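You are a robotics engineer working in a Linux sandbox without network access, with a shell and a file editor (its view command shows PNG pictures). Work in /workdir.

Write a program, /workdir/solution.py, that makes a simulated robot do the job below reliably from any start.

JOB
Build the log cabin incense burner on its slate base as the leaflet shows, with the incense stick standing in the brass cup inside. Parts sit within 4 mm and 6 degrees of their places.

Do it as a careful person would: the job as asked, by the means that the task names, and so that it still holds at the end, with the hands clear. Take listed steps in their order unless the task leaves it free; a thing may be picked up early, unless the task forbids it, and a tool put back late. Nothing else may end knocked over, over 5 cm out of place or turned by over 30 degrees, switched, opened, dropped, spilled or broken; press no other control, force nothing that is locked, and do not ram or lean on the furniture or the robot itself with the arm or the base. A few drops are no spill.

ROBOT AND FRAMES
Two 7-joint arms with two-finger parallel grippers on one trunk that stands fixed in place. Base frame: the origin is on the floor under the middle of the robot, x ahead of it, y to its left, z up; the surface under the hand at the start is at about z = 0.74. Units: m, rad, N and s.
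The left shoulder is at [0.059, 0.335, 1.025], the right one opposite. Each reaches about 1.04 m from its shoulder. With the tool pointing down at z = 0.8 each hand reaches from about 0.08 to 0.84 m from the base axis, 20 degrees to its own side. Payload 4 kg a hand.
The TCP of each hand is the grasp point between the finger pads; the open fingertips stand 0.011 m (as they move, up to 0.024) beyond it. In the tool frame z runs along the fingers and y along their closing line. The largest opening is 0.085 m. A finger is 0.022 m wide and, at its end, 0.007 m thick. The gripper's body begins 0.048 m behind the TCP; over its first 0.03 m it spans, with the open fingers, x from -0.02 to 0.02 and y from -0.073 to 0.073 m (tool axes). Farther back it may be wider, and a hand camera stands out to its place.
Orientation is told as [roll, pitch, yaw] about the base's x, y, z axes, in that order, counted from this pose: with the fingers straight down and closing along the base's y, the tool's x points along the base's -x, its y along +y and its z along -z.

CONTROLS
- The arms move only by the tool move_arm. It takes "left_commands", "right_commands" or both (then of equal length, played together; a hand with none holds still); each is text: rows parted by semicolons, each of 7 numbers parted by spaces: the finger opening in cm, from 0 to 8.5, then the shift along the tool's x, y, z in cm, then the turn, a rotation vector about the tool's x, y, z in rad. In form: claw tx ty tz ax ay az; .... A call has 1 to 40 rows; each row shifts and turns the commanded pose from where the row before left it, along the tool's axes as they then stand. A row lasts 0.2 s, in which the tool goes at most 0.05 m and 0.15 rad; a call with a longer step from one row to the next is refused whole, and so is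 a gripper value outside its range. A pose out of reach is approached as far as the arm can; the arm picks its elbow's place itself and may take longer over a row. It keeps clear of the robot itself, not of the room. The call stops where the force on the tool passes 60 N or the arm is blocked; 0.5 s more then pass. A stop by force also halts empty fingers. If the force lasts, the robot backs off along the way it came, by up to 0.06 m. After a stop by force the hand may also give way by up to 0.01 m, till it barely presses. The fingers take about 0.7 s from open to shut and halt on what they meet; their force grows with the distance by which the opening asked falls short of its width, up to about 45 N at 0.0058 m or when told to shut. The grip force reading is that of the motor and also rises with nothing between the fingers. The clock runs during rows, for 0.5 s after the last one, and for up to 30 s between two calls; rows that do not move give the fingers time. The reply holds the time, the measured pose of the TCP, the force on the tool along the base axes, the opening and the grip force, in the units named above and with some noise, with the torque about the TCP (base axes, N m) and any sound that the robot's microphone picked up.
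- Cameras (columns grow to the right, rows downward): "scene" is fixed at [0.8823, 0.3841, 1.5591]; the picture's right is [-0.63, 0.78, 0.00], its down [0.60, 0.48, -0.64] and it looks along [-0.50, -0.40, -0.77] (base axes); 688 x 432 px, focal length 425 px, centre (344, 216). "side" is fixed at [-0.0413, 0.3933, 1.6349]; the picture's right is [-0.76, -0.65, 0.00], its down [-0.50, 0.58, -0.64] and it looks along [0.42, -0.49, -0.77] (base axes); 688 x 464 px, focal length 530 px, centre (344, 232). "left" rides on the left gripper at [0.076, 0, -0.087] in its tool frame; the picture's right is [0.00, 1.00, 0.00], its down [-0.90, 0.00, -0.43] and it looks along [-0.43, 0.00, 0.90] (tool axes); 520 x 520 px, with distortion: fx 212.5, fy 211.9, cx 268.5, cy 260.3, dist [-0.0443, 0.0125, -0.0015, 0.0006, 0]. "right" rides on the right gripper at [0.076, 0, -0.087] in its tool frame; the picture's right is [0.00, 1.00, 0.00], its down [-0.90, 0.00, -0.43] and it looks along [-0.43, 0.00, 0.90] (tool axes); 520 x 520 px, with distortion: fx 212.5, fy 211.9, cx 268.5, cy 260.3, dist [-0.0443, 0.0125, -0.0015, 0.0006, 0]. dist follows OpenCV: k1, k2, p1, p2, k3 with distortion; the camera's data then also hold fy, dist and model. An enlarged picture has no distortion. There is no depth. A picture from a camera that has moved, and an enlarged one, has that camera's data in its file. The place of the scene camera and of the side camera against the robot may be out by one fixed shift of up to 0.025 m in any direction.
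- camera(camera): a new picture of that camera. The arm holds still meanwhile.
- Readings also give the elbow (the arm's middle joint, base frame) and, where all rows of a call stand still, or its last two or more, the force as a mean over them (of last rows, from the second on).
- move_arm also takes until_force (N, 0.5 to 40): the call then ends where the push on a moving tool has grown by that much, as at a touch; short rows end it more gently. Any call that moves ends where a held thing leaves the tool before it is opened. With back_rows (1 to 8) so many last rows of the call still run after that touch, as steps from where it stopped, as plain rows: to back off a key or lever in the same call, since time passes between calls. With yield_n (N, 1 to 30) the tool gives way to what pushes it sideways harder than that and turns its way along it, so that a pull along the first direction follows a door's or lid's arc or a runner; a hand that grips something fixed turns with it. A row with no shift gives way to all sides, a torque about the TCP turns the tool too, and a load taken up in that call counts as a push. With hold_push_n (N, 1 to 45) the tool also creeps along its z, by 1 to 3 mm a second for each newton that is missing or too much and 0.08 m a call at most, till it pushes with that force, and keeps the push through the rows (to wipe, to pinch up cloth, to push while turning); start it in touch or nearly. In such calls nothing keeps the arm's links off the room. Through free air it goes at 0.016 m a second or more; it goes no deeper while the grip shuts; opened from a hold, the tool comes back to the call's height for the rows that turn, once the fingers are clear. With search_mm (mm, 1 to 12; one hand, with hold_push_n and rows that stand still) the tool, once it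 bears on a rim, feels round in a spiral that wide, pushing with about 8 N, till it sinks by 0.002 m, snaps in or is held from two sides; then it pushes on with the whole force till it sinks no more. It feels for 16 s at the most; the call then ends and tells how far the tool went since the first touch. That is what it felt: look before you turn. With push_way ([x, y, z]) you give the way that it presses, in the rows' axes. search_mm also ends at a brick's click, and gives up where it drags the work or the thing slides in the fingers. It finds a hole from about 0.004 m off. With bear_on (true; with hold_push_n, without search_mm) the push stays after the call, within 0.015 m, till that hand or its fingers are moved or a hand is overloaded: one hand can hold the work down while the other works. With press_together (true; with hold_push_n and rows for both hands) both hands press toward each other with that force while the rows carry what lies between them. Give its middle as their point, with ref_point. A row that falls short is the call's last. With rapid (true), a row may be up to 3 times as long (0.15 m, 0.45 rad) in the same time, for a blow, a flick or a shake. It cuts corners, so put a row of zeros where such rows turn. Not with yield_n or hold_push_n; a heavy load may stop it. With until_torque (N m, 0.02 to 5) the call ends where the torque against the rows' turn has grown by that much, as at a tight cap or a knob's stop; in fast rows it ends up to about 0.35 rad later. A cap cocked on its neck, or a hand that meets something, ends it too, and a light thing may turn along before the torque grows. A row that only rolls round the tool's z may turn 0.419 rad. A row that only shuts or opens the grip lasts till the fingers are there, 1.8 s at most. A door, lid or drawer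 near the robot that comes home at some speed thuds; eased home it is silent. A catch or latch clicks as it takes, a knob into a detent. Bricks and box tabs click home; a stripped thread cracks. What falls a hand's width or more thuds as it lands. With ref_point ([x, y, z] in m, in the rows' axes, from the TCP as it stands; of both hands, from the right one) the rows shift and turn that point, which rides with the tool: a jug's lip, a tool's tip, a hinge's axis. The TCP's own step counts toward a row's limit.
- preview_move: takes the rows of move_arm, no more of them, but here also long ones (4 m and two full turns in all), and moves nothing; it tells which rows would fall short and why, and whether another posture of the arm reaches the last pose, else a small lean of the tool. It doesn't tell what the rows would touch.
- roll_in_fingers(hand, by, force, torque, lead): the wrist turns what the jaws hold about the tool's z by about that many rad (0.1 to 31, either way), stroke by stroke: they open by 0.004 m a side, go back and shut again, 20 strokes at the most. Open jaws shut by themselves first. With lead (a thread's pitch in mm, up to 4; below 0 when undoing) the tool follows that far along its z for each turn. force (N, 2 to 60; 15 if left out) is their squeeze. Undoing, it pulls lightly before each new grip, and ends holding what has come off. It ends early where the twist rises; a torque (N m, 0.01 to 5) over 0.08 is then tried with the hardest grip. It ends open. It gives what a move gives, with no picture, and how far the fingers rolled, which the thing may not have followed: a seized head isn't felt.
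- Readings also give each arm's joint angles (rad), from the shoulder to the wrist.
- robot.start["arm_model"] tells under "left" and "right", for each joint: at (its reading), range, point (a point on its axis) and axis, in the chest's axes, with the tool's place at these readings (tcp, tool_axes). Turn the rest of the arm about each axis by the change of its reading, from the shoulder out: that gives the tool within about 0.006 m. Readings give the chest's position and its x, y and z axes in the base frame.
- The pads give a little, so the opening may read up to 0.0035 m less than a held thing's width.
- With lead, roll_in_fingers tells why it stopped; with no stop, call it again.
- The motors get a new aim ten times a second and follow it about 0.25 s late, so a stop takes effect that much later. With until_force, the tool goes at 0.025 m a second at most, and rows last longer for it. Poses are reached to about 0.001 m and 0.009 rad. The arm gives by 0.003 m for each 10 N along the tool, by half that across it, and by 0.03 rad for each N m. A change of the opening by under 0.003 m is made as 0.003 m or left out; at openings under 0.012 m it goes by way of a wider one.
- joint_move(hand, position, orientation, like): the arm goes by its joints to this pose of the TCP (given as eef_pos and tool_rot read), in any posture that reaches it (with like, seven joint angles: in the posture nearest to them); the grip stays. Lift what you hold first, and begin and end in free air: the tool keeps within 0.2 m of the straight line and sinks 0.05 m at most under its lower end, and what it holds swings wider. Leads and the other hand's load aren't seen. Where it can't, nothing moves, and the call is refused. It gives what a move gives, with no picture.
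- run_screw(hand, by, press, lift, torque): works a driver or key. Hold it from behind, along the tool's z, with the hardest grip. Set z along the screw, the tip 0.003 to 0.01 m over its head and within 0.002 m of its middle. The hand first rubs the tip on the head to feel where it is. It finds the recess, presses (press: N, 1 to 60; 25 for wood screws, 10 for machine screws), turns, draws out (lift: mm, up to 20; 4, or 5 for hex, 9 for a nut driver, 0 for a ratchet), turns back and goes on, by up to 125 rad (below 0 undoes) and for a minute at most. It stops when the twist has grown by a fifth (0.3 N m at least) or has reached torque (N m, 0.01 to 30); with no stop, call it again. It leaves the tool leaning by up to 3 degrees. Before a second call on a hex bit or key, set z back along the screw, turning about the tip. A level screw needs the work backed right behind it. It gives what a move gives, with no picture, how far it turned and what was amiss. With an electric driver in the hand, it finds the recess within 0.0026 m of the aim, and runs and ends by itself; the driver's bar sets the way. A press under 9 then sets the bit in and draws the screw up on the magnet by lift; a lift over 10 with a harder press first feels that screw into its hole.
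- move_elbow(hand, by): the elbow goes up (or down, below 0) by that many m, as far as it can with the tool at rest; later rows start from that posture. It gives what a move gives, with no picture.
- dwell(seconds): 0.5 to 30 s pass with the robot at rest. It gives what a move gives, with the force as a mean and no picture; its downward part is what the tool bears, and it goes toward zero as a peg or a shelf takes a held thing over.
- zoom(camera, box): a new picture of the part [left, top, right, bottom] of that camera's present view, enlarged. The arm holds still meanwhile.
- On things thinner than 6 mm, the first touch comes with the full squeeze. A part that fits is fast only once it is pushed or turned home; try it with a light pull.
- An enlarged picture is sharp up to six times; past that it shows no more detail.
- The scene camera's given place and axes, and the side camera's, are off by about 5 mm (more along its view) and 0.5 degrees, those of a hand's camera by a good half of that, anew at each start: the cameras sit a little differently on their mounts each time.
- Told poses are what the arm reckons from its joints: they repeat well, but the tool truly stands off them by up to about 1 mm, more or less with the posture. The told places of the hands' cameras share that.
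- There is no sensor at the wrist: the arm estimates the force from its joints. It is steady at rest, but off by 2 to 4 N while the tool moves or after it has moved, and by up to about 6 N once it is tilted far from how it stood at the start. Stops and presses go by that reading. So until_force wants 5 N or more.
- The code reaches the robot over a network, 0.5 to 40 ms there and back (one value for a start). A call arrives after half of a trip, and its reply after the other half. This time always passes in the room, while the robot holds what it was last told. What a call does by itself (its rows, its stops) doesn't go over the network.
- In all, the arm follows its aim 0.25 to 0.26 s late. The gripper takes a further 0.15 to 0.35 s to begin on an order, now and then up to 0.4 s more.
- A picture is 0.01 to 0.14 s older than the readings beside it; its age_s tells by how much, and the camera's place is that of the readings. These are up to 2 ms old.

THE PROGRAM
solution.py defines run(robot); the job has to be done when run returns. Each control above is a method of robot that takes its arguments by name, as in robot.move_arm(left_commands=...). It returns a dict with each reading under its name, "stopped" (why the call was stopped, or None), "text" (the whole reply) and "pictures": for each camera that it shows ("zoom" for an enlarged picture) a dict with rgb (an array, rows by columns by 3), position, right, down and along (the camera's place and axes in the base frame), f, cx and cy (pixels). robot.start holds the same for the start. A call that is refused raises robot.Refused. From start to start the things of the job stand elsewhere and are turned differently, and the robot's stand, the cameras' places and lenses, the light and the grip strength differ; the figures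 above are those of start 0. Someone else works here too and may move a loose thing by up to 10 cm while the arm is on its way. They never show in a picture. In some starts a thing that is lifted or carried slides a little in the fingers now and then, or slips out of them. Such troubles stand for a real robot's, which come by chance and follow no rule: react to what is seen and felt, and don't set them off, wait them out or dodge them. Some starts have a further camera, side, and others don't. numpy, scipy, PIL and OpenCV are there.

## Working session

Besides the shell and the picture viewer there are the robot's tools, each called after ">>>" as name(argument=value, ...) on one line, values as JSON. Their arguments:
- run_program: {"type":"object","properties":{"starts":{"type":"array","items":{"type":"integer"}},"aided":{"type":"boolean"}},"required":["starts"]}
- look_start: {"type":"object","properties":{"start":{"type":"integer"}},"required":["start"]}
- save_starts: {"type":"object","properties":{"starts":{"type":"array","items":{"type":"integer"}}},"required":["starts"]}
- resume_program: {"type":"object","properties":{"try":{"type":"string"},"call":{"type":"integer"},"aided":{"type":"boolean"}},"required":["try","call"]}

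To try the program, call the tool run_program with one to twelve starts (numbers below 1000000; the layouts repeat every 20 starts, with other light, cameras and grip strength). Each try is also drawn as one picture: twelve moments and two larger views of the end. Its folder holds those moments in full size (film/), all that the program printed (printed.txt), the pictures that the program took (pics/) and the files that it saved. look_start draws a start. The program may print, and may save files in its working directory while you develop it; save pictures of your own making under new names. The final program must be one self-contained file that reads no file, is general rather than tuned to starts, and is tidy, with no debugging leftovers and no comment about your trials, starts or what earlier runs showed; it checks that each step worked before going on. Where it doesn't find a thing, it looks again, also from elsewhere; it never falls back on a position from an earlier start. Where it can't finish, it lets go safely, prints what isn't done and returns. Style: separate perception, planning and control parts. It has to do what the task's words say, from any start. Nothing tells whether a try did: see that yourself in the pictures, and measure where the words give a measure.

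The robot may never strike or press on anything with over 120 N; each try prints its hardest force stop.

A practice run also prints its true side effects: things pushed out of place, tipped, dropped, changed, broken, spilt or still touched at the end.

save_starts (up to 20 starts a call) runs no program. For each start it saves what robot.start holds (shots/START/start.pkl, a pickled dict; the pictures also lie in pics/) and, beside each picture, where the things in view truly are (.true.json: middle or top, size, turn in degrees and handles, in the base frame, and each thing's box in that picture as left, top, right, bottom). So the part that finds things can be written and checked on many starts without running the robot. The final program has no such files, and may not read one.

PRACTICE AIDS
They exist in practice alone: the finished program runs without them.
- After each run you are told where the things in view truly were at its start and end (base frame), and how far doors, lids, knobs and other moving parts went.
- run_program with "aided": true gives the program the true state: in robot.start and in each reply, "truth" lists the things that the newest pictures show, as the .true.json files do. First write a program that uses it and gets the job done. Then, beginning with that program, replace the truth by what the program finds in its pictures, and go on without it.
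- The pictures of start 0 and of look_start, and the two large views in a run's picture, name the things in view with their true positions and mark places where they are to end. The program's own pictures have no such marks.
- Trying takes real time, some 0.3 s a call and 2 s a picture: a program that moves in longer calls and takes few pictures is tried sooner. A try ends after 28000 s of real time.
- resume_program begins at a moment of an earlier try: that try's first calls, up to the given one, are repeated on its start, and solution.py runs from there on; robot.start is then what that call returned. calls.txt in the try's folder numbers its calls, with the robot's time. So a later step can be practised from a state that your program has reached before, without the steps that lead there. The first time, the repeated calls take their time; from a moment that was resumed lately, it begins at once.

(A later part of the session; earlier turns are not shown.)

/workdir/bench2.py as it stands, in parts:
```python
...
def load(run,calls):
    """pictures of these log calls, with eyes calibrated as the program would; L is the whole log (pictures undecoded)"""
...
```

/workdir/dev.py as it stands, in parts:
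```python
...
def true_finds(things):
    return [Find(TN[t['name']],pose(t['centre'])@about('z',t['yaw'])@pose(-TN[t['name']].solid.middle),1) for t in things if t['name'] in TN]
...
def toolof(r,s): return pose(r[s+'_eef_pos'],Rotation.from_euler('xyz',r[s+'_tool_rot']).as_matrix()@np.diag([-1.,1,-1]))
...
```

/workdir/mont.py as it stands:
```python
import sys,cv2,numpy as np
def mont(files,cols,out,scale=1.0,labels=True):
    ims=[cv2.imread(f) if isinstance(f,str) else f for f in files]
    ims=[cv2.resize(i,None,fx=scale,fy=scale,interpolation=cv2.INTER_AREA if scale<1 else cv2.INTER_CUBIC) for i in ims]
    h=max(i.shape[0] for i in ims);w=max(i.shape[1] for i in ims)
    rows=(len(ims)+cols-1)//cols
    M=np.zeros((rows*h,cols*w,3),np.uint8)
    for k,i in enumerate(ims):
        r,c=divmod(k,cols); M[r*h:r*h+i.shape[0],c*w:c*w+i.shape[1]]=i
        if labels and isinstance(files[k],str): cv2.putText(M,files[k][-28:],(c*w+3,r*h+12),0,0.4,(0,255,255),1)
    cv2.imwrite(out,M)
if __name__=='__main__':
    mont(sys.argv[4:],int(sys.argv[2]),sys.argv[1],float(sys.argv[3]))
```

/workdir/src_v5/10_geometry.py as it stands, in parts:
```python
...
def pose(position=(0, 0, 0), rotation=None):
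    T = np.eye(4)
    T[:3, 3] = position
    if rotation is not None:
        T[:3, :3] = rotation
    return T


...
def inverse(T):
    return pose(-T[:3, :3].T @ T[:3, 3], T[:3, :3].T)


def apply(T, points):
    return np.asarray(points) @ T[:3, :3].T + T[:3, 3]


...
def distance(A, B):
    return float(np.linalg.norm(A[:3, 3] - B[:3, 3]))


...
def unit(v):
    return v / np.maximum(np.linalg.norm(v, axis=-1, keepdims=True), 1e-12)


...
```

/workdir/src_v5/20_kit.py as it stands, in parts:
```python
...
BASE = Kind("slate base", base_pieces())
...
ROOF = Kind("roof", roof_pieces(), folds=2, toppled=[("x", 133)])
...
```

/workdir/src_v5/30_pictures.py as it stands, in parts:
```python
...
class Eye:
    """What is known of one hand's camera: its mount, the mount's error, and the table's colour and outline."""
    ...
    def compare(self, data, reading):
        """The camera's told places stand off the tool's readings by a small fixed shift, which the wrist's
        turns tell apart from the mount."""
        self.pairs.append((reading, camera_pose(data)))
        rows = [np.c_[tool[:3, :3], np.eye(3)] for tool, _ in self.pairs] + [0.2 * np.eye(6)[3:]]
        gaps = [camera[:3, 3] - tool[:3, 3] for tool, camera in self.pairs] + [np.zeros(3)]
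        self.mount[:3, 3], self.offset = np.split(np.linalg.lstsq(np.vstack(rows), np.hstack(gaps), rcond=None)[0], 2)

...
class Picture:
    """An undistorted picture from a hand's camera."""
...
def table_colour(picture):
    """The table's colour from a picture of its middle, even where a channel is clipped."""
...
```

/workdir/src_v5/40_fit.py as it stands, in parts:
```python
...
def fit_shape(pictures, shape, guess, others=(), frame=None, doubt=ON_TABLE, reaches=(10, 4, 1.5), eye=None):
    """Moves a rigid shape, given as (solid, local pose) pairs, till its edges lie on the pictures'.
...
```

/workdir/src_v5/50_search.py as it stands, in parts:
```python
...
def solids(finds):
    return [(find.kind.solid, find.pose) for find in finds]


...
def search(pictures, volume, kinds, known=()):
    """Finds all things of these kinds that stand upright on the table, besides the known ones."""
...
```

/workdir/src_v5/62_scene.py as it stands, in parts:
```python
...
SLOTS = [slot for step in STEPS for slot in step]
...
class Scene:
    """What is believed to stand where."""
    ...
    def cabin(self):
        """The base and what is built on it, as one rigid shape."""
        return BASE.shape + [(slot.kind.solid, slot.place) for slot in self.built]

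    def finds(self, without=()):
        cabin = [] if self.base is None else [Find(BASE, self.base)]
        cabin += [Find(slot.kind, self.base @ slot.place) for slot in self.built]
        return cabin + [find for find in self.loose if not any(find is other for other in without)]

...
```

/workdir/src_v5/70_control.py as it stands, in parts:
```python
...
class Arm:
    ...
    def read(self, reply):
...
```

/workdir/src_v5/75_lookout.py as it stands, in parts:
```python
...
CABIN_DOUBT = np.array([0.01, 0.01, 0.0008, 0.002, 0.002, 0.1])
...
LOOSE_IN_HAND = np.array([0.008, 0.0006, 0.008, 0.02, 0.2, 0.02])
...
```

```bash
cd /workdir && ls runs/021_start31 runs/012_start* | head -40; grep -n "cabin roof\|roof" runs/021_start31/trace.txt | cut -c1-200 | tail -30
```

```text
runs/012_start1:
calls.txt
film
film.png
log.pkl
pics
printed.txt
solution.py
trace.txt

runs/012_start13:
calls.txt
film
film.png
log.pkl
pics
printed.txt
solution.py
trace.txt

runs/012_start14:
calls.txt
film
film.png
log.pkl
pics
printed.txt
solution.py
trace.txt

runs/012_start15:
calls.txt
film
film.png
log.pkl
pics
printed.txt
solution.py
trace.txt

322: 593.4 #318 PICK 0s right roof 1.00 [706 -387 786] r0; of 12 z [0.00 0.00 -1.00] open 46 cost 0.2
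324: 604.7 #322    fit fit_with_ret roof s0.91 n292 d [-0.9 -0.7 0.0] [-0.0 -0.0 0.1]
325: 605.9 #324    fit fit_with_ret roof s0.93 n268 d [-0.0 -0.0 -0.0] [-0.0 -0.0 -0.0]
328: 610.0 #327    fit sight_load roof s0.92 n211 d [-0.3 -0.4 -0.1] [0.2 0.0 -0.1]
329: 610.0 #327    fit sight_load roof s0.92 n211 d [-0.3 -0.4 -0.1] [0.2 0.0 -0.1]
330: 610.0 #327    fit fit_with_ret roof s0.92 n211 d [-0.3 -0.4 -0.1] [0.2 0.0 -0.1]
331: 618.1 #329    fit sight_load roof s0.96 n210 d [-0.0 -0.1 0.0] [-0.1 -0.0 0.0]
332: 618.1 #329    fit sight_load roof s0.96 n211 d [-0.0 -0.1 0.0] [-0.1 -0.0 0.0]
333: 618.1 #329    fit fit_with_ret roof s0.96 n211 d [-0.0 -0.1 0.0] [-0.1 -0.0 0.0]
335: 620.1 #332    fit sight_load roof s0.97 n211 d [-0.0 0.0 -0.1] [0.0 0.0 -0.0]
336: 620.1 #332    fit sight_load roof s0.97 n211 d [-0.0 0.0 -0.1] [0.0 0.0 -0.0]
337: 620.1 #332    fit fit_with_ret roof s0.97 n211 d [-0.0 0.0 -0.1] [0.0 0.0 -0.0]
341: 624.6 #337    explain roof 0.95 [561 -66 862] rNone up[-0.00 0.01 1.00];
```

```bash
cd /workdir && export OMP_NUM_THREADS=1 && cat > errs.py <<'E'
import pickle,glob,sys,numpy as np
TG={'incense stick':[(0,0,33.5)],'short notched log':[(x,0,z) for x in(-70,70) for z in(29,55)],'long notched log':[(0,y,z) for y in(-50,50) for z in(42,68)],
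'cabin gable':[(x,0,99.5) for x in(-70,70)],'cabin doorway':[(0,-80.7,44)],'cabin roof':[(0,0,122)],'stone chimney':[(0,0,171)]}
for d in sys.argv[1:]:
    try: L=pickle.load(open(d+'/log.pkl','rb'))
    except Exception: continue
    base=[t for _,_,r in L for t in r.get('truth') or [] if t['name']=='slate base'][-1]
    a=np.radians(base['yaw']); R=np.array([[np.cos(a),-np.sin(a),0],[np.sin(a),np.cos(a),0],[0,0,1]]); o=np.array(base['centre'])+R@[0,0.0137,0]; o[2]=0.74
    out=[]
    for n in ('cabin doorway','cabin gable','cabin roof','stone chimney'):
        ts=[[t for t in r.get('truth') or [] if t['name']==n] for _,_,r in L]; ts=[t for t in ts if t][-1]
        for t in ts:
            p=R.T@(np.array(t['centre'])-o)*1000; e=min((p-g for g in np.array(TG[n])),key=np.linalg.norm)
            out.append('%s %s'%(n.split()[1][:4],'[%4.1f %4.1f %4.1f]'%tuple(e)))
    print(d[5:],*out)
E
python3 errs.py runs/012_* runs/014_* runs/017_* runs/018_* runs/019_* runs/021_*; tail -32 runs/021_start31/trace.txt | cut -c1-160
```

```text
012_start1 door [-0.5  1.1  0.0] gabl [-0.5  0.4  0.5] gabl [-0.6  0.8  0.5] roof [-1.5  0.8 -1.0] chim [-1.5  0.8 -1.0]
012_start13 door [-0.0  1.0  0.0] gabl [ 0.0  0.3  0.5] gabl [ 0.0  0.3  0.5] roof [-1.0  0.3 -1.0] chim [-1.0  0.3 -1.0]
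012_start14 door [-1.2  1.0  0.0] gabl [ 0.3  0.1  0.5] gabl [-0.7  1.5  0.5] roof [ 0.2  0.3 -1.0] chim [-0.7  1.3 -1.0]
012_start15 door [-0.8 -0.0  0.0] gabl [-0.2 -0.5  0.5] gabl [-1.3  0.1  0.5] roof [-2.2 -0.7 -1.0] chim [-3.2 -0.8 -1.0]
012_start16 door [ 0.4 -0.2  0.0] gabl [ 0.2 -0.3  0.5] gabl [ 0.8  0.1  0.5] roof [ 1.5  0.2 -1.0] chim [ 1.5  0.2 -1.0]
012_start17 door [-0.6 -0.1  0.0] gabl [-1.5  0.1  0.5] gabl [-1.5 -0.7  0.5] roof [-2.6 -0.3 -1.0] chim [-3.5 -0.8 -1.0]
012_start18 door [-0.0  0.0  0.0] gabl [ 0.0 -0.7  0.5] gabl [ 1.0 -0.7  0.5] roof [ 0.0 -0.7 -1.0] chim [ 0.0  0.3 -1.0]
012_start19 door [-0.7  0.9  0.0] gabl [ 0.6 -0.2  0.5] gabl [ 0.4  0.9  0.5] roof [ 1.5  0.4 -1.0] chim [ 1.5  0.4 -1.0]
014_start21 door [ 0.4 -0.1  0.0] gabl [ 0.3 -0.7  0.5] gabl [ 0.3 -0.4  0.5] roof [-0.9 -1.4 -1.0] chim [ 0.1 -1.5 -1.0]
014_start24 door [ 1.0  0.8  0.0] gabl [ 1.1 -1.5  0.5] gabl [ 1.1 -0.6  0.5] roof [ 0.2 -0.4 -1.0] chim [-0.7 -0.1 -1.0]
014_start27 door [ 1.2  0.6  0.0] gabl [ 1.5  0.1  0.5] gabl [ 1.0  0.4  0.5] roof [ 3.2  0.1 -1.0] chim [ 3.2  0.1 -1.0]
014_start29 door [ 0.0 -0.4  0.0] gabl [-1.0 -0.4  0.5] gabl [-0.7 -1.0  0.5] roof [ 0.6 -0.6 -1.0] chim [ 0.6 -0.6 -1.0]
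014_start32 door [ 0.7 -0.1  0.0] gabl [-0.2  1.4  0.5] gabl [ 0.2  0.2  0.5] roof [ 0.0  0.3 -1.0] chim [ 0.9  1.4 -1.0]
014_start35 door [237.5 211.2 -16.0] gabl [-0.5 -272.5 -67.5] gabl [-5.5 -328.1 -67.5] roof [-123.8 320.2 -76.0] chim [187.7 64.6 -154.0]
017_start35 door [-0.8 -0.0  0.0] gabl [-1.2 -3.5  0.5] gabl [-0.2 -1.9  0.5] roof [-1.2 -2.7 -1.0] chim [-2.2 -2.7 -1.0]
018_start35 door [ 0.2 -0.0  0.0] gabl [-0.2 -1.5  0.5] gabl [-0.3  0.1  0.5] roof [-0.2 -0.7 -1.0] chim [-0.2 -0.7 -1.0]
019_start29 door [ 0.0 -0.4  0.0] gabl [-0.5 -3.0  0.5] gabl [ 0.1 -1.3  0.5] roof [-0.3 -1.7 -1.0] chim [-0.2 -2.7 -1.0]
021_start31 door [ 0.5  0.9  0.0] gabl [ 0.4  0.0  0.5] gabl [-0.8 -0.4  0.5] roof [ 2.3 -0.6 -1.0] chim [ 2.3 -0.6 -1.0]
 620.1 #332    fit sight_load roof s0.97 n211 d [-0.0 0.0 -0.1] [0.0 0.0 -0.0]
 620.1 #332    fit sight_load roof s0.97 n211 d [-0.0 0.0 -0.1] [0.0 0.0 -0.0]
 620.1 #332    fit fit_with_ret roof s0.97 n211 d [-0.0 0.0 -0.1] [0.0 0.0 -0.0]
 620.1 #333    fit sight_cabin slate base s0.00 n0 d [0.0 0.0 0.0] [0.0 0.0 0.0]
 622.0 #334   move right True  left [-0.7 0.0 0.1] 0.3deg F [0.4 0.3 0.0] gap 31.9 sq 28
 624.6 #337    fit sight_cabin slate base s0.00 n0 d [0.0 0.0 0.0] [0.0 0.0 0.0]
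 624.6 #337    explain roof 0.95 [561 -66 862] rNone up[-0.00 0.01 1.00];
 624.6 #337 PICK 0s right chimney 1.00 [338 -63 757] r0; of 48 z [0.00 0.00 -1.00] open 46 cost 0.3
 627.7 #339    fit fit_with_ret chimney s0.98 n268 d [-0.4 -1.6 -0.2] [-0.0 -0.0 0.0]
 629.5 #341    fit fit_with_ret chimney s0.93 n440 d [0.3 -0.9 -0.4] [0.0 0.0 -0.1]
 631.5 #342   move right True  left [-0.1 -0.4 0.3] 0.3deg F [0.1 0.3 2.3] gap 46.4 sq 0
 632.8 #343   grasp #16 gap 31.9 sq 27
 632.8 #344    fit sight_load chimney s0.87 n325 d [-0.2 -0.3 -0.1] [0.2 0.9 -0.1]
 632.8 #344    fit sight_load chimney s0.87 n324 d [-0.2 -0.3 -0.2] [0.2 0.9 -0.1]
 632.8 #344    fit fit_with_ret chimney s0.87 n328 d [-0.1 -0.4 -0.2] [0.5 1.2 -0.0]
 632.8 #344    fit fit_with_ret chimney s0.87 n326 d [-0.1 -0.4 -10.2] [0.5 1.2 0.1]
 632.8 #344    fit fit_with_ret chimney s0.87 n329 d [-2.7 -0.5 -0.1] [0.6 -10.1 0.1]
 632.8 #344    fit fit_with_ret chimney s0.87 n326 d [2.6 -0.4 0.1] [0.4 12.6 -0.0]
 639.1 #346    fit sight_load chimney s0.96 n321 d [-0.6 0.1 0.4] [0.0 -0.1 0.1]
 639.1 #346    fit sight_load chimney s0.96 n318 d [-0.6 0.1 0.5] [0.0 -0.1 0.1]
 639.1 #346    fit fit_with_ret chimney s0.96 n318 d [-0.6 0.0 0.5] [0.1 -0.1 0.1]
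 639.1 #347    fit sight_cabin slate base s0.92 n45 d [0.2 0.1 -1.3] [0.1 -0.4 -0.0]
 640.9 #349    fit sight_load chimney s0.98 n311 d [0.0 0.0 -0.0] [0.0 -0.1 0.0]
 640.9 #349    fit sight_load chimney s0.98 n312 d [0.0 0.0 -0.0] [0.0 -0.1 0.0]
 640.9 #349    fit fit_with_ret chimney s0.98 n313 d [0.0 -0.0 -0.0] [0.1 -0.1 0.1]
 640.9 #350    fit sight_cabin slate base s0.88 n41 d [0.0 0.3 -0.4] [0.1 -0.1 0.1]
 643.0 #351   move right True  left [-0.6 -0.5 0.4] 0.1deg F [-0.8 0.0 2.0] gap 31.9 sq 27
 646.1 #354    fit sight_cabin slate base s0.85 n72 d [0.1 1.5 -0.0] [0.1 -0.1 -0.0]
 646.1 #354    explain chimney 0.95 [560 -64 910] rNone up[0.00 -0.00 1.00];
 647.6 #355 REVIEW [560 -64]
 656.6 #363    fit fitted slate base s0.86 n307 d [0.0 0.1 -0.1] [-0.1 0.1 0.0]
 656.6 #363 reviewed 1s built 14 missing []
```

```bash
cd /workdir && export OMP_NUM_THREADS=1 && cat > errs2.py <<'E'
import pickle,glob,sys,numpy as np
from scipy.spatial.transform import Rotation
TG={'incense stick':[(0,0,33.5)],'short notched log':[(x,0,z) for x in(-70,70) for z in(29,55)],'long notched log':[(0,y,z) for y in(-50,50) for z in(42,68)],
'cabin gable':[(x,0,99.5) for x in(-70,70)],'cabin doorway':[(0,-80.7,44)],'cabin roof':[(0,0,121)],'stone chimney':[(0,0,170)]}
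rows={}
for d in sys.argv[1:]:
    try: L=pickle.load(open(d+'/log.pkl','rb'))
    except Exception: continue
    base=[t for _,_,r in L for t in r.get('truth') or [] if t['name']=='slate base'][-1]
    a=np.radians(base['yaw']); R=np.array([[np.cos(a),-np.sin(a),0],[np.sin(a),np.cos(a),0],[0,0,1]]); o=np.array(base['centre'])+R@[0,0.0137,0]; o[2]=0.74
    done=set(); last=L[0][2]; prev=None; rel=None
    for i,(n,k,r) in enumerate(L):
        if 'time_s' in r:
            for s in('left','right'):
                if last[s+'_grasp_force']>12 and r[s+'_grasp_force']<5 and r[s+'_finger_gap']>last[s+'_finger_gap']+0.004: rel=(s,last,i)
            last=r
        if rel and r.get('truth'):
            s,q,j=rel; rel=None; T=Rotation.from_euler('xyz',q[s+'_tool_rot']).as_matrix()@np.diag([-1.,1,-1]); p0=np.array(q[s+'_eef_pos'])
            best=None
            for t in r['truth']:
                for g in TG.get(t['name'],[]):
                    G=o+R@np.array(g)/1000; e=(np.array(t['centre'])-G)*1000
                    if np.linalg.norm(e)<6 and np.linalg.norm(G[:2]-p0[:2])<0.02 and (best is None or G[2]>best[2]): best=(t['name'],e,G[2])
            if best:
                x=T[:,0]*[1,1,0]; x/=np.linalg.norm(x); y=np.array([x[1],-x[0],0])
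                rows.setdefault(best[0],[]).append((d[5:],s,j,best[1]@x,best[1]@y,best[1][2],np.degrees(np.arcsin(T[2,0])),np.degrees(np.arcsin(T[2,1]))))
for n,v in rows.items():
    e=np.array([x[3:6] for x in v]); print(n,len(v),'mean',e.mean(0).round(2),'sd',e.std(0).round(2),'max',np.linalg.norm(e,axis=1).max().round(1))
    if n in('cabin roof','cabin gable'):
        for x in v:
            if n=='cabin roof' or np.hypot(x[3],x[4])>1.5: print('    ',*x[:3],np.round(x[3:],1))
E
python3 errs2.py runs/012_* runs/014_* runs/017_* runs/018_* runs/019_* runs/021_*
```

```text
incense stick 15 mean [0.33 0.1  0.5 ] sd [0.47 0.56 0.  ] max 1.4
short notched log 59 mean [0.2  0.26 0.  ] sd [0.65 0.6  0.  ] max 2.1
long notched log 59 mean [ 0.35 -0.01  0.  ] sd [0.78 0.72 0.  ] max 2.2
cabin doorway 16 mean [ 0.18 -0.22  0.  ] sd [0.6 0.6 0. ] max 1.5
cabin gable 32 mean [0.04 0.04 0.5 ] sd [0.64 0.75 0.  ] max 1.8
     012_start14 left 238 [ 1.5 -0.8  0.5  0.1  0.5]
     012_start17 left 234 [-0.7 -1.5  0.5 12.7 -0.2]
cabin roof 17 mean [ 0.71 -0.11  0.  ] sd [1.01 0.86 0.  ] max 3.0
     012_start1 right 263 [ 1.5  0.8  0.  -0.3 -0.1]
     012_start13 right 263 [-0.   0.3  0.   0.2 -0.5]
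     012_start14 right 286 [-0.2  0.3  0.   0.2 -0.5]
     012_start15 right 293 [ 2.2 -0.8  0.  -0.3  0.2]
     012_start16 right 300 [ 1.7  0.8  0.  11.8  0.4]
     012_start17 right 263 [ 2.6 -0.3  0.  -0.1  0.3]
     012_start18 right 333 [-0.  -0.7  0.  -0.2  0. ]
     012_start19 right 278 [ 1.5 -0.4  0.  -0.5  0.2]
     014_start21 right 499 [-0.3 -0.5  0.   0.3  0.4]
     014_start24 right 581 [-0.2 -0.4  0.   0.3 -0.5]
     014_start27 right 568 [ 2.2 -0.2  0.  -0.5 -0.2]
     014_start29 right 744 [-0.4  0.7  0.   0.5 -0.9]
     014_start32 right 450 [0.1 0.7 0.  0.3 0.6]
     017_start35 left 84 [ 1.2 -2.7  0.  -0.2 -0.1]
     018_start35 right 212 [ 0.2 -0.7  0.  -0.1  0.7]
     019_start29 right 130 [-0.4  0.7  0.   0.  -0.5]
     021_start31 right 335 [ 0.3  0.7  0.   0.1 -0.4]
stone chimney 17 mean [1.29 0.21 0.  ] sd [1.32 1.04 0.  ] max 3.5
```

```bash
cd /workdir && export OMP_NUM_THREADS=1 && cat mkresume.py; grep -n "eye" runs/012_start17/trace.txt | cut -c1-200; grep -A22 "PICK.*roof" runs/012_start17/trace.txt | cut -c1-150; python3 - <<'E'
import pickle
L=pickle.load(open('runs/012_start17/log.pkl','rb'))
for t in L[-1][2].get('truth') or [r for _,_,r in L if r.get('truth')][-1]['truth']: print(t)
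for t in L[0][2]['truth']:
    if 'roof' in t['name'] or 'gable' in t['name']: print(t)
E
```

```text
"""mkresume.py RUN CALL [N_SURE] -> x_resume.py: overlay that restores the program's state at that call (dev only)."""
from bench2 import *
import base64,zlib
run,call=sys.argv[1],int(sys.argv[2]); sure=int(sys.argv[3]) if len(sys.argv)>3 else 0
L,P,W,truth,base=load(run,[]); st=dict(L[0][2]); st.pop('truth',None)
st['pictures']={s:{**st['pictures'][s],'rgb':np.zeros((520,520,3),np.uint8)} for s in('left','right')}
eyes={p.side:dict(mount=p.eye.mount,offset=p.eye.offset,error=p.eye.error,white=p.eye.white,table=p.eye.table,pairs=p.eye.pairs[:12]) for p in P.values()}
sc=Scene(); sc.base=base.pose; recent={}
for _,_,r in L[max(call-25,0):call+1]:
    for t in r.get('truth') or []: recent[(t['name'],tuple(t['centre']))]=t
for f in true_finds([t for t in recent.values() if t.get('tilt',0) in (0,180)]):
    if f.kind in PARTS and not any(clash(f,o) for o in sc.loose): sc.add(f)
built=sorted(set(range(sure))|{SLOTS.index(s) for s in sc.built}); names=lambda fs:[(f.kind.name,f.pose) for f in fs]
loose=names([f for f in sc.loose if lowest(f.kind.solid,f.pose)<0.003]+[t for t in truth if t.kind is LEAFLET])
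last=[r for _,_,r in L[:call+1] if 'time_s' in r][-1]
import os
ALL=pickle.load(open('resume.pkl','rb')) if os.path.exists('resume.pkl') else {}
ALL[last['time_s']]=(st,eyes,base.pose,built,loose); pickle.dump(ALL,open('resume.pkl','wb'))
blob=base64.b64encode(zlib.compress(pickle.dumps(ALL))).decode()
open('x_resume.py','w').write(f'''
import base64, zlib
_ALL = pickle.loads(zlib.decompress(base64.b64decode("{blob}")))
_init = Builder.__init__
def _resumed(self, robot):
    r = robot.dwell(seconds=0.5); _st, _eyes, _base, _built, _loose = _ALL[min(_ALL, key=lambda t: abs(t - r['time_s']))]
    robot.start = _st; _init(self, robot); sc = self.scene
    for arm in self.crew.arms:
        vars(arm.eye).update(_eyes[arm.side]); arm.read(r); arm.opening = min(arm.gap, WIDE_OPEN); arm.parked = arm.tool[1, 3] * arm.sign > 0.5
    sc.base, sc.table, sc.built = _base, arm.eye.table, [SLOTS[k] for k in _built]
    sc.loose = [Find(next(k for k in (LEAFLET, *PARTS) if k.name == n), T) for n, T in _loose]
Builder.__init__ = _resumed
Lookout.survey = lambda self: None
''')
print(built,[n for n,_ in loose])
2:  19.9 #9    fit calibrate slate base s0.97 n1971 d [-6.5 4.0 0.7] [-0.1 -0.0 -0.1] eye [-0.0 -1.8 -5.6 7.1 -4.7 -3.7]
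4:  45.9 #24    fit calibrate slate base s0.98 n1963 d [1.4 3.7 -0.3] [-0.1 -0.0 -0.0] eye [0.5 2.1 3.3 -0.4 0.6 2.4]
 300.3 #245 PICK 0s right roof 0.88 [702 -371 786] r0; of 12 z [0.00 -0.00 -1.00] open 46 cost 0.8
 310.1 #248    fit sight_cabin slate base s0.86 n200 d [0.6 -0.9 -1.4] [0.1 -0.2 0.0]
 313.7 #250    fit fit_with_ret roof s0.91 n312 d [-0.8 0.3 0.2] [-0.0 -0.1 0.1]
 314.9 #252    fit fit_with_ret roof s0.94 n287 d [-0.2 0.2 -0.0] [0.0 -0.0 0.0]
 317.1 #253   move right True  left [0.4 0.2 0.5] 0.3deg F [0.6 -0.4 1.2] gap 46.1 sq 0
 318.9 #254   grasp #13 gap 32.0 sq 32
 318.9 #255    fit sight_load roof s0.93 n200 d [-1.0 0.1 -0.4] [0.3 -0.4 -0.1]
 318.9 #255    fit sight_load roof s0.94 n200 d [-1.0 0.1 -0.5] [0.3 -0.4 -0.1]
 318.9 #255    fit fit_with_ret roof s0.93 n199 d [-1.0 0.1 -0.5] [0.3 -0.4 -0.1]
 322.8 #257    fit sight_load roof s0.95 n193 d [-0.0 0.0 0.0] [0.1 -0.0 0.0]
 322.8 #257    fit sight_load roof s0.95 n193 d [-0.0 0.0 0.0] [0.1 -0.0 0.0]
 322.8 #257    fit fit_with_ret roof s0.95 n193 d [-0.0 0.0 0.0] [0.1 -0.0 0.0]
 322.8 #258    fit sight_cabin slate base s0.00 n0 d [0.0 0.0 0.0] [0.0 0.0 0.0]
 324.4 #260    fit sight_load roof s0.97 n196 d [-0.0 -0.0 -0.0] [-0.0 -0.0 -0.0]
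 324.4 #260    fit sight_load roof s0.97 n197 d [-0.0 -0.0 -0.0] [-0.0 -0.0 -0.0]
 324.4 #260    fit fit_with_ret roof s0.97 n197 d [-0.0 -0.0 -0.0] [-0.0 -0.0 -0.0]
 324.4 #261    fit sight_cabin slate base s0.00 n0 d [0.0 0.0 0.0] [0.0 0.0 0.0]
 326.3 #262   move right True  left [1.0 0.3 0.1] 0.5deg F [1.4 -1.2 -0.5] gap 32.0 sq 32
 328.9 #265    fit sight_cabin slate base s0.76 n30 d [0.4 -0.3 -0.0] [-0.0 0.0 0.2]
 328.9 #265    explain roof 0.85 [520 -28 862] rNone up[0.00 0.01 1.00];
 328.9 #265 PICK 0s right chimney 0.72 [490 203 758] r0; of 48 z [0.00 0.00 -1.00] open 46 cost 0.5
 331.7 #267    fit fit_with_ret chimney s0.98 n294 d [0.6 -0.8 -0.5] [0.0 0.0 0.3]
 333.5 #269    fit fit_with_ret chimney s0.97 n482 d [-0.8 0.7 -1.1] [0.0 0.0 -0.0]
{'name': 'slate base', 'centre': [0.524, -0.015, 0.754], 'size': [0.23, 0.197, 0.029], 'yaw': 152.0, 'tilt': 0, 'foot_top_z': [0.74, 0.769]}
{'name': 'incense stick', 'centre': [0.518, -0.028, 0.774], 'size': [0.014, 0.014, 0.03], 'yaw': -39.0, 'tilt': 0, 'foot_top_z': [0.759, 0.789]}
{'name': 'short notched log', 'centre': [0.58, -0.061, 0.769], 'size': [0.154, 0.026, 0.026], 'yaw': 62.0, 'tilt': 0, 'foot_top_z': [0.756, 0.782]}
{'name': 'long notched log', 'centre': [0.496, -0.072, 0.808], 'size': [0.194, 0.026, 0.026], 'yaw': 152.0, 'tilt': 0, 'foot_top_z': [0.795, 0.821]}
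{'name': 'short notched log', 'centre': [0.457, 0.005, 0.769], 'size': [0.154, 0.026, 0.026], 'yaw': -118.0, 'tilt': 0, 'foot_top_z': [0.756, 0.782]}
{'name': 'long notched log', 'centre': [0.542, 0.016, 0.808], 'size': [0.194, 0.026, 0.026], 'yaw': -28.0, 'tilt': 0, 'foot_top_z': [0.795, 0.821]}
{'name': 'short notched log', 'centre': [0.581, -0.061, 0.795], 'size': [0.154, 0.026, 0.026], 'yaw': 62.0, 'tilt': 0, 'foot_top_z': [0.782, 0.808]}
{'name': 'long notched log', 'centre': [0.542, 0.016, 0.782], 'size': [0.194, 0.026, 0.026], 'yaw': -28.0, 'tilt': 0, 'foot_top_z': [0.769, 0.795]}
{'name': 'short notched log', 'centre': [0.457, 0.006, 0.795], 'size': [0.154, 0.026, 0.026], 'yaw': -118.0, 'tilt': 0, 'foot_top_z': [0.782, 0.808]}
{'name': 'long notched log', 'centre': [0.496, -0.072, 0.782], 'size': [0.194, 0.026, 0.026], 'yaw': -28.0, 'tilt': 0, 'foot_top_z': [0.769, 0.795]}
{'name': 'cabin gable', 'centre': [0.457, 0.005, 0.84], 'size': [0.148, 0.026, 0.063], 'yaw': -118.0, 'tilt': 0, 'foot_top_z': [0.808, 0.871]}
{'name': 'cabin gable', 'centre': [0.581, -0.06, 0.84], 'size': [0.148, 0.026, 0.063], 'yaw': -118.0, 'tilt': 0, 'foot_top_z': [0.808, 0.871]}
{'name': 'cabin doorway', 'centre': [0.556, 0.044, 0.784], 'size': [0.044, 0.03, 0.056], 'yaw': 152.0, 'tilt': 0, 'foot_top_z': [0.756, 0.812]}
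{'name': 'cabin roof', 'centre': [0.52, -0.028, 0.861], 'size': [0.21, 0.172, 0.092], 'yaw': 152.0, 'tilt': 0, 'foot_top_z': [0.815, 0.907]}
{'name': 'stone chimney', 'centre': [0.521, -0.028, 0.91], 'size': [0.032, 0.032, 0.034], 'yaw': -28.0, 'tilt': 0, 'foot_top_z': [0.893, 0.927]}
{'name': 'cabin gable', 'centre': [0.604, 0.222, 0.772], 'size': [0.148, 0.026, 0.063], 'yaw': -68.0, 'tilt': 0, 'foot_top_z': [0.74, 0.803]}
{'name': 'cabin gable', 'centre': [0.763, 0.343, 0.772], 'size': [0.148, 0.026, 0.063], 'yaw': 16.0, 'tilt': 0, 'foot_top_z': [0.74, 0.803]}
{'name': 'cabin roof', 'centre': [0.701, -0.37, 0.786], 'size': [0.21, 0.172, 0.092], 'yaw': -166.0, 'tilt': 0, 'foot_top_z': [0.74, 0.832]}
```

```bash
cd /workdir && export OMP_NUM_THREADS=1 && cat bench2.py | head -40; cat > t44.py <<'E'
"""collects the roof and chimney stage pictures of the logs into stage.pkl"""
from dev import *
import re
out=[]
for d in sorted(glob.glob('runs/012_*')+glob.glob('runs/014_*')):
    tr=open(d+'/trace.txt').read().split('\n')
    if not any('PICK' in l and 'chimney' in l for l in tr): continue
    L=pickle.load(open(d+'/log.pkl','rb')); st=L[0][2]
    eyes={s:Eye(st['pictures'][s],toolof(st,s)) for s in('left','right')}
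    cal=[(int(re.search(r'#(\d+)',l)[1]),np.array(re.search(r'eye \[(.*)\]',l)[1].split(),float)/1000) for l in tr if ' eye [' in l]
    first=int(re.search(r'#(\d+)',[l for l in tr if 'PICK' in l and 'roof' in l and '240' not in l][0])[1])
    last=st; pics=[]; whites={}
    for i,(n,k,r) in enumerate(L):
        if 'time_s' in r: last=r
        if n=='zoom':
            s=k['camera']; data=r['pictures']['zoom']; eyes[s].compare(data,toolof(last,s))
            for j,e in cal:
                if j==i: eyes[s].error=e
            if s not in whites:
                whites[s]=1; eyes[s].white=table_colour(Picture({**data,'rgb':cv2.imdecode(data['rgb'],1)},eyes[s],last[s+'_finger_gap']))
            if i>=first-25: pics.append(dict(i=i,side=s,data=data,gap=last[s+'_finger_gap'],sq=last[s+'_grasp_force'],truth=r.get('truth')))
    for e in eyes.values(): e.lens={**e.lens,'rgb':None}; e.pairs=[]; e.table=np.array([[.205,-.6],[.93,.6]])
    out.append(dict(run=d[5:],eyes=eyes,pics=pics,first=first,trace=[l for l in tr if '#' in l and int(re.search(r'#(\d+)',l)[1])>=first]))
    print(d,first,len(pics),{s:np.round(e.error*1000,1) for s,e in eyes.items()})
for o in out: o['eyes']={s:vars(e) for s,e in o['eyes'].items()}
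pickle.dump(out,open('stage.pkl','wb'))
E
python3 t44.py; ls -la stage.pkl
```

```text
from dev import *
def load(run,calls):
    """pictures of these log calls, with eyes calibrated as the program would; L is the whole log (pictures undecoded)"""
    L=pickle.load(open(f'runs/{run}/log.pkl','rb')); st=L[0][2]
    eyes={s:Eye(st['pictures'][s],toolof(st,s)) for s in('left','right')}; P={}; seen={}
    for i,(n,k,r) in enumerate(L):
        if 'time_s' in r: last=r
        if i<=31:
            for t in r.get('truth') or []: seen[(t['name'],tuple(t['centre']))]=t
        if n=='zoom':
            s=k['camera']; d=r['pictures']['zoom']; eyes[s].compare(d,toolof(last,s))
            if i<=31 or i in calls:
                P[i]=p=Picture({**d,'rgb':cv2.imdecode(d['rgb'],1)},eyes[s],last[s+'_finger_gap']); p.side=s; p.call=i; p.truth=r.get('truth')
    truth=true_finds(seen.values()); tb=[t for t in truth if t.kind is BASE][0].pose; W=[]
    for s,e in eyes.items():
        mine=[p for p in P.values() if p.side==s][:7]; e.white=table_colour(mine[0])
        f=fit_shape(mine[:4],BASE.shape,tb,eye=e,reaches=(14,7,3,1.5,1.2)); W+=[mine[0]]+mine[4:]
    tab=Volume(W,WORK_AREA,[t for t in truth if t.kind is LEAFLET]).table_outline()
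    for e in eyes.values(): e.table=tab
    return L,P,W,truth,Find(BASE,f.pose)
runs/012_start1 245 33 {'left': array([ 2.1, -0.8, -1.3, -1.4, -3.5, -3.9]), 'right': array([-1.3, -0.2,  4.3, -0.7,  0.1, -3.4])}
runs/012_start13 245 33 {'left': array([ -2.1,   3.6,  -0.5,  -0.1, -11. ,  -0.1]), 'right': array([-0. ,  0.9,  5.2,  2.4, -0.3,  4. ])}
runs/012_start14 249 41 {'left': array([  0.1,   0.7,  -3.4,  -0.9,  -1.8, -10.5]), 'right': array([-0.6,  1.6,  2.6, -4.2, -1.7, -4.6])}
runs/012_start15 275 33 {'left': array([-0.6,  0.7,  2.4,  0.1, -1.1, -2.3]), 'right': array([ 0.1, -2.3,  1.4,  5.4, -1.4,  8.7])}
runs/012_start16 282 33 {'left': array([ 1.9,  0.3, -7.3, -3.1,  0. ,  3.2]), 'right': array([ 0.2, -1. ,  3.3, -1. ,  4.6, -0.1])}
runs/012_start17 245 33 {'left': array([ 0.5,  2.1,  3.3, -0.4,  0.6,  2.4]), 'right': array([-0. , -1.8, -5.6,  7.1, -4.7, -3.7])}
runs/012_start18 315 33 {'left': array([-0.3, -0.4,  7.9, -1.5,  6.2,  1.9]), 'right': array([-1.6,  0.9, -0.4, -0.3, -0.9, -3.8])}
runs/012_start19 260 33 {'left': array([-1.2,  0.5, -5.9, -0. , -2.6, -1.3]), 'right': array([-1.9,  0.2, -1.5, -5.2,  3.1,  4.4])}
runs/014_start21 455 73 {'left': array([-0.7,  0.4,  0.2, -2.4,  0.5,  1.7]), 'right': array([-3.7, -0.3,  1.6, -3. ,  3.6,  3.2])}
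runs/014_start24 531 58 {'left': array([-1.4,  1.1, -1.3,  0.7, -6.4, -0.8]), 'right': array([-1.5,  0.3, -0.6,  2.9,  6.6, -0.7])}
runs/014_start27 519 71 {'left': array([-1.2,  0.7,  0.1, -2.3,  2.2,  1.5]), 'right': array([-1.3,  1. ,  2.3,  2.1, -0.1, -6.4])}
runs/014_start29 727 42 {'left': array([ 1.2,  0.3, -2.9,  3.3,  6.6, -5.5]), 'right': array([-1.7, -0.7, -2. , -1. ,  0.1,  0.7])}
runs/014_start32 407 54 {'left': array([ 2.7,  0.6,  9. ,  1.9, -1.3, -0.7]), 'right': array([ 3.4, -1.4, -1.6,  3.8,  0.4, -4.8])}
-rw-r--r-- 1 agent agent 211816636 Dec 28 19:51 stage.pkl
```

```bash
cd /workdir && export OMP_NUM_THREADS=1 && cat > stage.py <<'E'
from dev import *
import re
def stages():
    for o in pickle.load(open('stage.pkl','rb')):
        eyes={}
        for s,v in o['eyes'].items(): eyes[s]=Eye.__new__(Eye); vars(eyes[s]).update(v)
        raw={p['i']:p for p in o['pics']}
        def pic(i,raw=raw,eyes=eyes):
            q=raw[i]; p=Picture({**q['data'],'rgb':cv2.imdecode(q['data']['rgb'],1)},eyes[q['side']],q['gap']); p.truth=true_finds(q['truth']); p.i=i; return p
        def calls(pat,o=o): return sorted({int(re.search(r'#(\d+)',l)[1]) for l in o['trace'] if re.search(pat,l)})
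        yield o['run'],pic,calls,raw
def terr(p,kind,T,truth=None):
    t=min((f for f in truth or p.truth if f.kind is kind),key=lambda f:distance(f.pose,T)); e=(apply(T,kind.solid.middle)-apply(t.pose,kind.solid.middle))*1000
    x=unit(p.tool[:3,0]*[1,1,0]); return np.array([e@x,e@[x[1],-x[0],0],e[2]])
f3=lambda e:'[%4.1f %4.1f %4.1f]'%tuple(e)
E
cat > t45.py <<'E'
from stage import *
R=[]
for run,pic,calls,raw in stages():
    after=calls('explain roof')[-1]; hand=[c for c in calls('sight_load roof') if c<after][-1]; pre=[c for c in calls(r'sight_cabin.* n[1-9]\d\d') if c<hand][-1]
    p=pic(pre); base=[f for f in p.truth if f.kind is BASE][0].pose; base[2,3]=0.74
    sc=Scene(); sc.base=base; sc.built=SLOTS[:12]
    a=fit_shape([p],sc.cabin(),base,doubt=CABIN_DOUBT,reaches=(6,2.5,1.2))
    b=fit_shape([p],sc.cabin(),base,doubt=CABIN_DOUBT*[1,1,.1,.1,.1,1],reaches=(6,2.5,1.2))
    c=fit_shape([p],BASE.shape,base,solids(sc.finds()[1:]),doubt=CABIN_DOUBT,reaches=(6,2.5,1.2))
    q=pic(hand); t=[f for f in q.truth if f.kind is ROOF][0].pose
    fr=pose(q.tool[:3,3],q.tool[:3,:3])
    d=fit_shape([q],ROOF.shape,t,solids(sc.finds()),fr,LOOSE_IN_HAND*[1,3,1,1,1,1],(5,2.5,1.2))
    row=[terr(p,BASE,a.pose),terr(p,BASE,b.pose),terr(p,BASE,c.pose),terr(q,ROOF,d.pose)]; R.append(row)
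    print(run,'cabin',f3(row[0]),'zfix',f3(row[1]),'slate',f3(row[2]),'n%d'%c.seen,np.round(c.doubt[:2]*1000,2),'roof',f3(row[3]),'diff %.1f'%(row[0]-row[3])[0],flush=True)
print(np.mean(R,0).round(2),np.std(R,0).round(2))
E
python3 t45.py
```

```text
012_start1 cabin [ 0.2  1.1  1.3] zfix [ 0.3  0.8  0.1] slate [ 0.1  0.8  1.5] n262 [0.07 0.08] roof [ 0.1  0.4  0.7] diff 0.1
012_start13 cabin [-0.3  0.3  1.7] zfix [-0.3 -0.4  0.1] slate [-0.7  0.5  2.7] n262 [0.08 0.07] roof [-0.3  0.0  0.3] diff 0.0
012_start14 cabin [-0.4  1.0  1.2] zfix [-0.4  0.8  0.2] slate [-0.4  0.7  1.2] n259 [0.07 0.07] roof [-0.5  0.0  0.3] diff 0.1
012_start15 cabin [ 1.0 -0.1  0.5] zfix [ 0.9 -0.1  0.1] slate [ 0.6  0.1  0.5] n252 [0.09 0.08] roof [ 0.3 -0.3  0.5] diff 0.7
012_start16 cabin [-0.2  1.2  0.6] zfix [-0.1  1.2  0.1] slate [-0.3  1.2  0.5] n261 [0.08 0.07] roof [-0.4  0.7  0.3] diff 0.2
012_start17 cabin [ 1.7 -0.0 -0.4] zfix [ 1.8 -0.0 -0.1] slate [ 1.6  0.2  0.1] n244 [0.07 0.08] roof [-0.2 -0.2 -0.3] diff 2.0
012_start18 cabin [ 0.1  0.6  0.5] zfix [ 0.1  0.5  0.1] slate [-0.1  1.2  2.3] n254 [0.08 0.08] roof [ 0.7  1.0 -0.1] diff -0.6
012_start19 cabin [ 0.5 -0.4  0.1] zfix [ 0.4 -0.4  0.0] slate [ 0.7 -0.4  0.1] n251 [0.08 0.07] roof [-0.1  0.0 -0.3] diff 0.6
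014_start21 cabin [-0.5 -0.2  1.4] zfix [-0.5 -0.4  0.1] slate [-0.6  0.0  1.6] n257 [0.08 0.08] roof [-0.5  0.2  1.2] diff -0.1
014_start24 cabin [-0.2 -0.1  0.3] zfix [-0.3 -0.1  0.0] slate [ 0.1 -0.0  0.4] n254 [0.07 0.07] roof [-0.1 -0.1  0.4] diff -0.1
014_start27 cabin [ 1.2  0.1  1.1] zfix [ 1.1  0.1  0.1] slate [-0.0  0.1  1.3] n272 [0.11 0.08] roof [ 0.1 -0.5  0.9] diff 1.1
014_start29 cabin [ 0.1  1.2  0.4] zfix [ 0.0  1.2  0.1] slate [ 0.2  0.9  0.6] n254 [0.08 0.07] roof [ 0.1  0.8  0.5] diff 0.1
014_start32 cabin [ 1.1  1.2 -0.2] zfix [ 1.0  1.2 -0.0] slate [ 1.2  0.9 -0.2] n256 [0.07 0.07] roof [-0.3 -1.1 -0.7] diff 1.4
[[ 0.34  0.45  0.64]
 [ 0.32  0.34  0.07]
 [ 0.17  0.47  0.98]
 [-0.08  0.08  0.29]] [[0.68 0.58 0.61]
 [0.67 0.61 0.06]
 [0.64 0.5  0.84]
 [0.34 0.53 0.51]]
```

```bash
cd /workdir && export OMP_NUM_THREADS=1 && cat > t46.py <<'E'
from stage import *
R=[]
for run,pic,calls,raw in stages():
    last=calls('fit fitted')[-1]; P=[pic(i) for i in sorted(raw) if i<=last][-4:]
    truth=P[1].truth+P[0].truth; base=[f for f in truth if f.kind is BASE][0].pose; base[2,3]=0.74
    troof=[f for f in truth if f.kind is ROOF][0].pose
    sc=Scene(); sc.base=base; sc.built=SLOTS[:]
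    true=apply(inverse(base),troof[:3,3])*1000; row=[]
    for V in [P]+[[p] for p in P]:
        F=sc.finds(); low=BASE.shape+[(s.kind.solid,s.place) for s in SLOTS[:5]]
        a=fit_shape(V,BASE.shape,base,solids(F[1:]),doubt=CABIN_DOUBT,reaches=(6,2.5,1.2))
        r=F[-2].pose@pose((0,0,-0.001)); b=fit_shape(V,ROOF.shape,r,solids(F[:-2]+F[-1:]),doubt=CABIN_DOUBT*[1,1,1,10,10,1],reaches=(6,2.5,1.2))
        row.append((apply(inverse(a.pose),b.pose[:3,3])*1000-[0,0,75],a.seen))
    print(run,'true',f3(true-[0,0,75]),'all',f3(row[0][0]),'n%d'%row[0][1],'single x',[round(float(r[0][0]),1) for r in row[1:]],'y',[round(float(r[0][1]),1) for r in row[1:]],[int(r[1]) for r in row[1:]],flush=True)
E
python3 t46.py
```

```text
012_start1 true [-1.5  0.8  0.0] all [-1.2  1.8  0.9] n241 single x [-1.4, -1.5, -0.9, 2.2] y [1.7, 2.2, 1.0, 4.1] [0, 96, 136, 49]
012_start13 true [-1.0  0.3 -0.0] all [-0.2  0.9 -0.3] n236 single x [-1.0, 0.4, -0.6, -0.2] y [0.7, 0.6, -6.8, 0.6] [91, 111, 61, 4]
012_start14 true [ 0.2  0.3 -0.0] all [ 0.7  0.5 -0.2] n201 single x [-0.1, 1.5, 0.7, 1.3] y [0.7, 0.5, -5.2, 0.8] [79, 93, 41, 5]
012_start15 true [-2.2 -0.7  0.0] all [-2.2  0.5 -0.2] n267 single x [-2.7, -1.8, -1.9, -3.4] y [0.3, 0.7, -0.3, -0.3] [79, 113, 64, 8]
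012_start16 true [ 1.5  0.2 -0.0] all [ 0.9  1.6  1.5] n281 single x [2.6, 2.1, 0.6, 2.2] y [-2.7, -1.8, 0.8, 2.0] [0, 32, 108, 112]
012_start17 true [-2.6 -0.3  0.0] all [-0.9  0.3  0.1] n270 single x [-3.3, -2.2, -1.7, -0.5] y [-0.5, -0.1, 0.6, -0.8] [0, 124, 87, 57]
012_start18 true [ 0.0 -0.7 -0.0] all [ 0.4  0.5 -0.2] n238 single x [-0.3, 1.2, -0.8, -0.2] y [0.4, 0.2, -1.1, 0.3] [76, 99, 48, 5]
012_start19 true [ 1.5  0.4 -0.0] all [ 2.8 -0.1 -1.0] n220 single x [2.1, 3.4, 1.2, 2.6] y [0.1, -0.4, -0.6, -4.4] [100, 103, 0, 34]
014_start21 true [-0.9 -1.4  0.0] all [-0.7 -0.2 -0.0] n197 single x [-1.2, -0.5, 10.1, -0.9] y [-0.5, -0.3, 10.7, -2.9] [79, 110, 64, 5]
014_start24 true [ 0.2 -0.4 -0.0] all [ 1.0  0.0 -0.6] n162 single x [-0.2, 1.1, 0.0, -0.2] y [-0.2, -1.0, 0.0, -1.8] [100, 43, 7, 28]
014_start27 true [ 3.2  0.1  0.0] all [ 3.9  1.5 -0.8] n258 single x [2.0, 2.3, 1.4, 3.9] y [0.3, -1.3, 1.2, 1.7] [0, 32, 134, 101]
014_start29 true [ 0.6 -0.6 -0.0] all [-0.6 -0.7 -0.5] n224 single x [0.5, -1.2, 0.2, 0.5] y [-1.0, -0.5, -0.9, -0.5] [0, 41, 104, 91]
014_start32 true [ 0.0  0.3 -0.0] all [ 1.6  1.2 -0.2] n192 single x [0.6, 2.1, -0.0, 0.6] y [0.8, 0.1, 0.8, -0.1] [75, 99, 10, 5]
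```

```bash
cd /workdir && export OMP_NUM_THREADS=1 && cat > course.py <<'E'
import pickle,glob,sys,numpy as np
TG={'incense stick':[(0,0,33.5)],'short notched log':[(x,0,z) for x in(-70,70) for z in(29,55)],'long notched log':[(0,y,z) for y in(-50,50) for z in(42,68)],
'cabin gable':[(x,0,99.5) for x in(-70,70)],'cabin doorway':[(0,-80.7,44)],'cabin roof':[(0,0,121)],'stone chimney':[(0,0,170)]}
for d in sys.argv[1:]:
    L=pickle.load(open(d+'/log.pkl','rb')); state={}; base=None; print(d)
    for i,(n,k,r) in enumerate(L):
        for t in r.get('truth') or []:
            if t['name']=='slate base':
                if base!=t: print('  #%d base'%i,t['centre'],t['yaw'])
                base=t
        if base is None: continue
        a=np.radians(base['yaw']); R=np.array([[np.cos(a),-np.sin(a),0],[np.sin(a),np.cos(a),0],[0,0,1]]); o=np.array(base['centre'])+R@[0,0.0137,0]; o[2]=0.74
        for t in r.get('truth') or []:
            for g in TG.get(t['name'],[]):
                e=R.T@(np.array(t['centre'])-o)*1000-g
                if np.linalg.norm(e)<6 and (t['name'],g) not in state or (t['name'],g) in state and 1.5<np.linalg.norm(e-state[t['name'],g])<6:
                    if (t['name'],g) in state or np.linalg.norm(e)>1.9: print('  #%d'%i,t['name'],g,e.round(1),'was',state.get((t['name'],g),np.zeros(0)).round(1))
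                    state[t['name'],g]=e
E
python3 course.py runs/019_start29 runs/017_start35 runs/021_start31 runs/012_start15 runs/012_start17; grep -h -A14 "grasp #" runs/012_*/trace.txt | grep -A2 "sight_cabin.*n0 " | grep "move" | cut -c1-100
```

```text
runs/019_start29
  #0 base [0.519, -0.059, 0.754] 84.0
  #0 short notched log (-70, 0, 55) [-0.6 -2.   0. ] was []
  #129 cabin roof (0, 0, 121) [-0.3 -1.7  1. ] was []
  #146 cabin gable (-70, 0, 99.5) [-0.5 -3.   0.5] was [-0.7 -1.   0.5]
  #146 stone chimney (0, 0, 170) [-0.2 -2.7  0. ] was []
runs/017_start35
  #0 base [0.53, -0.045, 0.754] 179.0
  #0 short notched log (70, 0, 55) [-1.2 -2.5  0. ] was []
  #0 long notched log (0, -50, 68) [-1.3 -1.7  0. ] was []
  #0 cabin gable (70, 0, 99.5) [-1.2 -3.5  0.5] was []
  #0 cabin gable (-70, 0, 99.5) [-0.2 -1.9  0.5] was []
  #84 cabin roof (0, 0, 121) [-1.2 -2.7  0. ] was [-1.2 -0.7  1. ]
  #130 stone chimney (0, 0, 170) [-2.2 -2.7  0. ] was []
runs/021_start31
  #0 base [0.574, -0.065, 0.754] 87.0
  #258 cabin doorway (0, -80.7, 44) [ 0.5 -0.1  2. ] was []
  #259 cabin doorway (0, -80.7, 44) [0.5 0.9 0. ] was [ 0.5 -0.1  2. ]
  #334 cabin roof (0, 0, 121) [ 0.4 -1.7  1. ] was []
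  #351 cabin roof (0, 0, 121) [ 2.3 -0.6  0. ] was [ 0.4 -1.7  1. ]
  #351 stone chimney (0, 0, 170) [ 2.3 -0.6  0. ] was []
runs/012_start15
  #0 base [0.53, -0.046, 0.754] 179.0
  #143 long notched log (0, -50, 42) [-1.3 -1.7  0. ] was []
  #292 cabin roof (0, 0, 121) [-2.2  0.3  1. ] was []
  #310 stone chimney (0, 0, 170) [-3.2 -0.8  0. ] was []
runs/012_start17
  #0 base [0.524, -0.015, 0.754] 152.0
  #130 short notched log (-70, 0, 55) [-1.9  0.2  0. ] was []
  #164 long notched log (0, 50, 68) [-2.  -0.2  0. ] was []
  #216 cabin gable (70, 0, 99.5) [-1.5  0.1  1.5] was []
  #262 cabin roof (0, 0, 121) [-1.7  0.1  1. ] was []
  #279 stone chimney (0, 0, 170) [-3.5 -0.8  0. ] was []
 320.8 #262   move right True  left [-1.1 -0.2 0.2] 0.3deg F [-1.4 -1.6 0.1] gap 31.8 sq 18
 322.4 #262   move right True  left [0.2 -0.3 -0.5] 0.3deg F [-0.3 -0.4 -1.4] gap 32.0 sq 23
 367.9 #285   move right True  left [1.1 0.7 0.1] 0.3deg F [-0.4 -1.5 -2.2] gap 32.0 sq 18
 373.6 #292   move right True  left [0.2 0.1 0.4] 0.3deg F [0.8 -0.3 -0.7] gap 32.0 sq 24
 326.3 #262   move right True  left [1.0 0.3 0.1] 0.5deg F [1.4 -1.2 -0.5] gap 32.0 sq 32
 418.9 #332   move right True  left [0.3 0.8 -0.9] 0.6deg F [0.1 1.9 0.7] gap 32.0 sq 28
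 365.9 #277   move right True  left [0.0 0.5 0.1] 0.2deg F [-0.4 0.4 0.9] gap 31.9 sq 16
```

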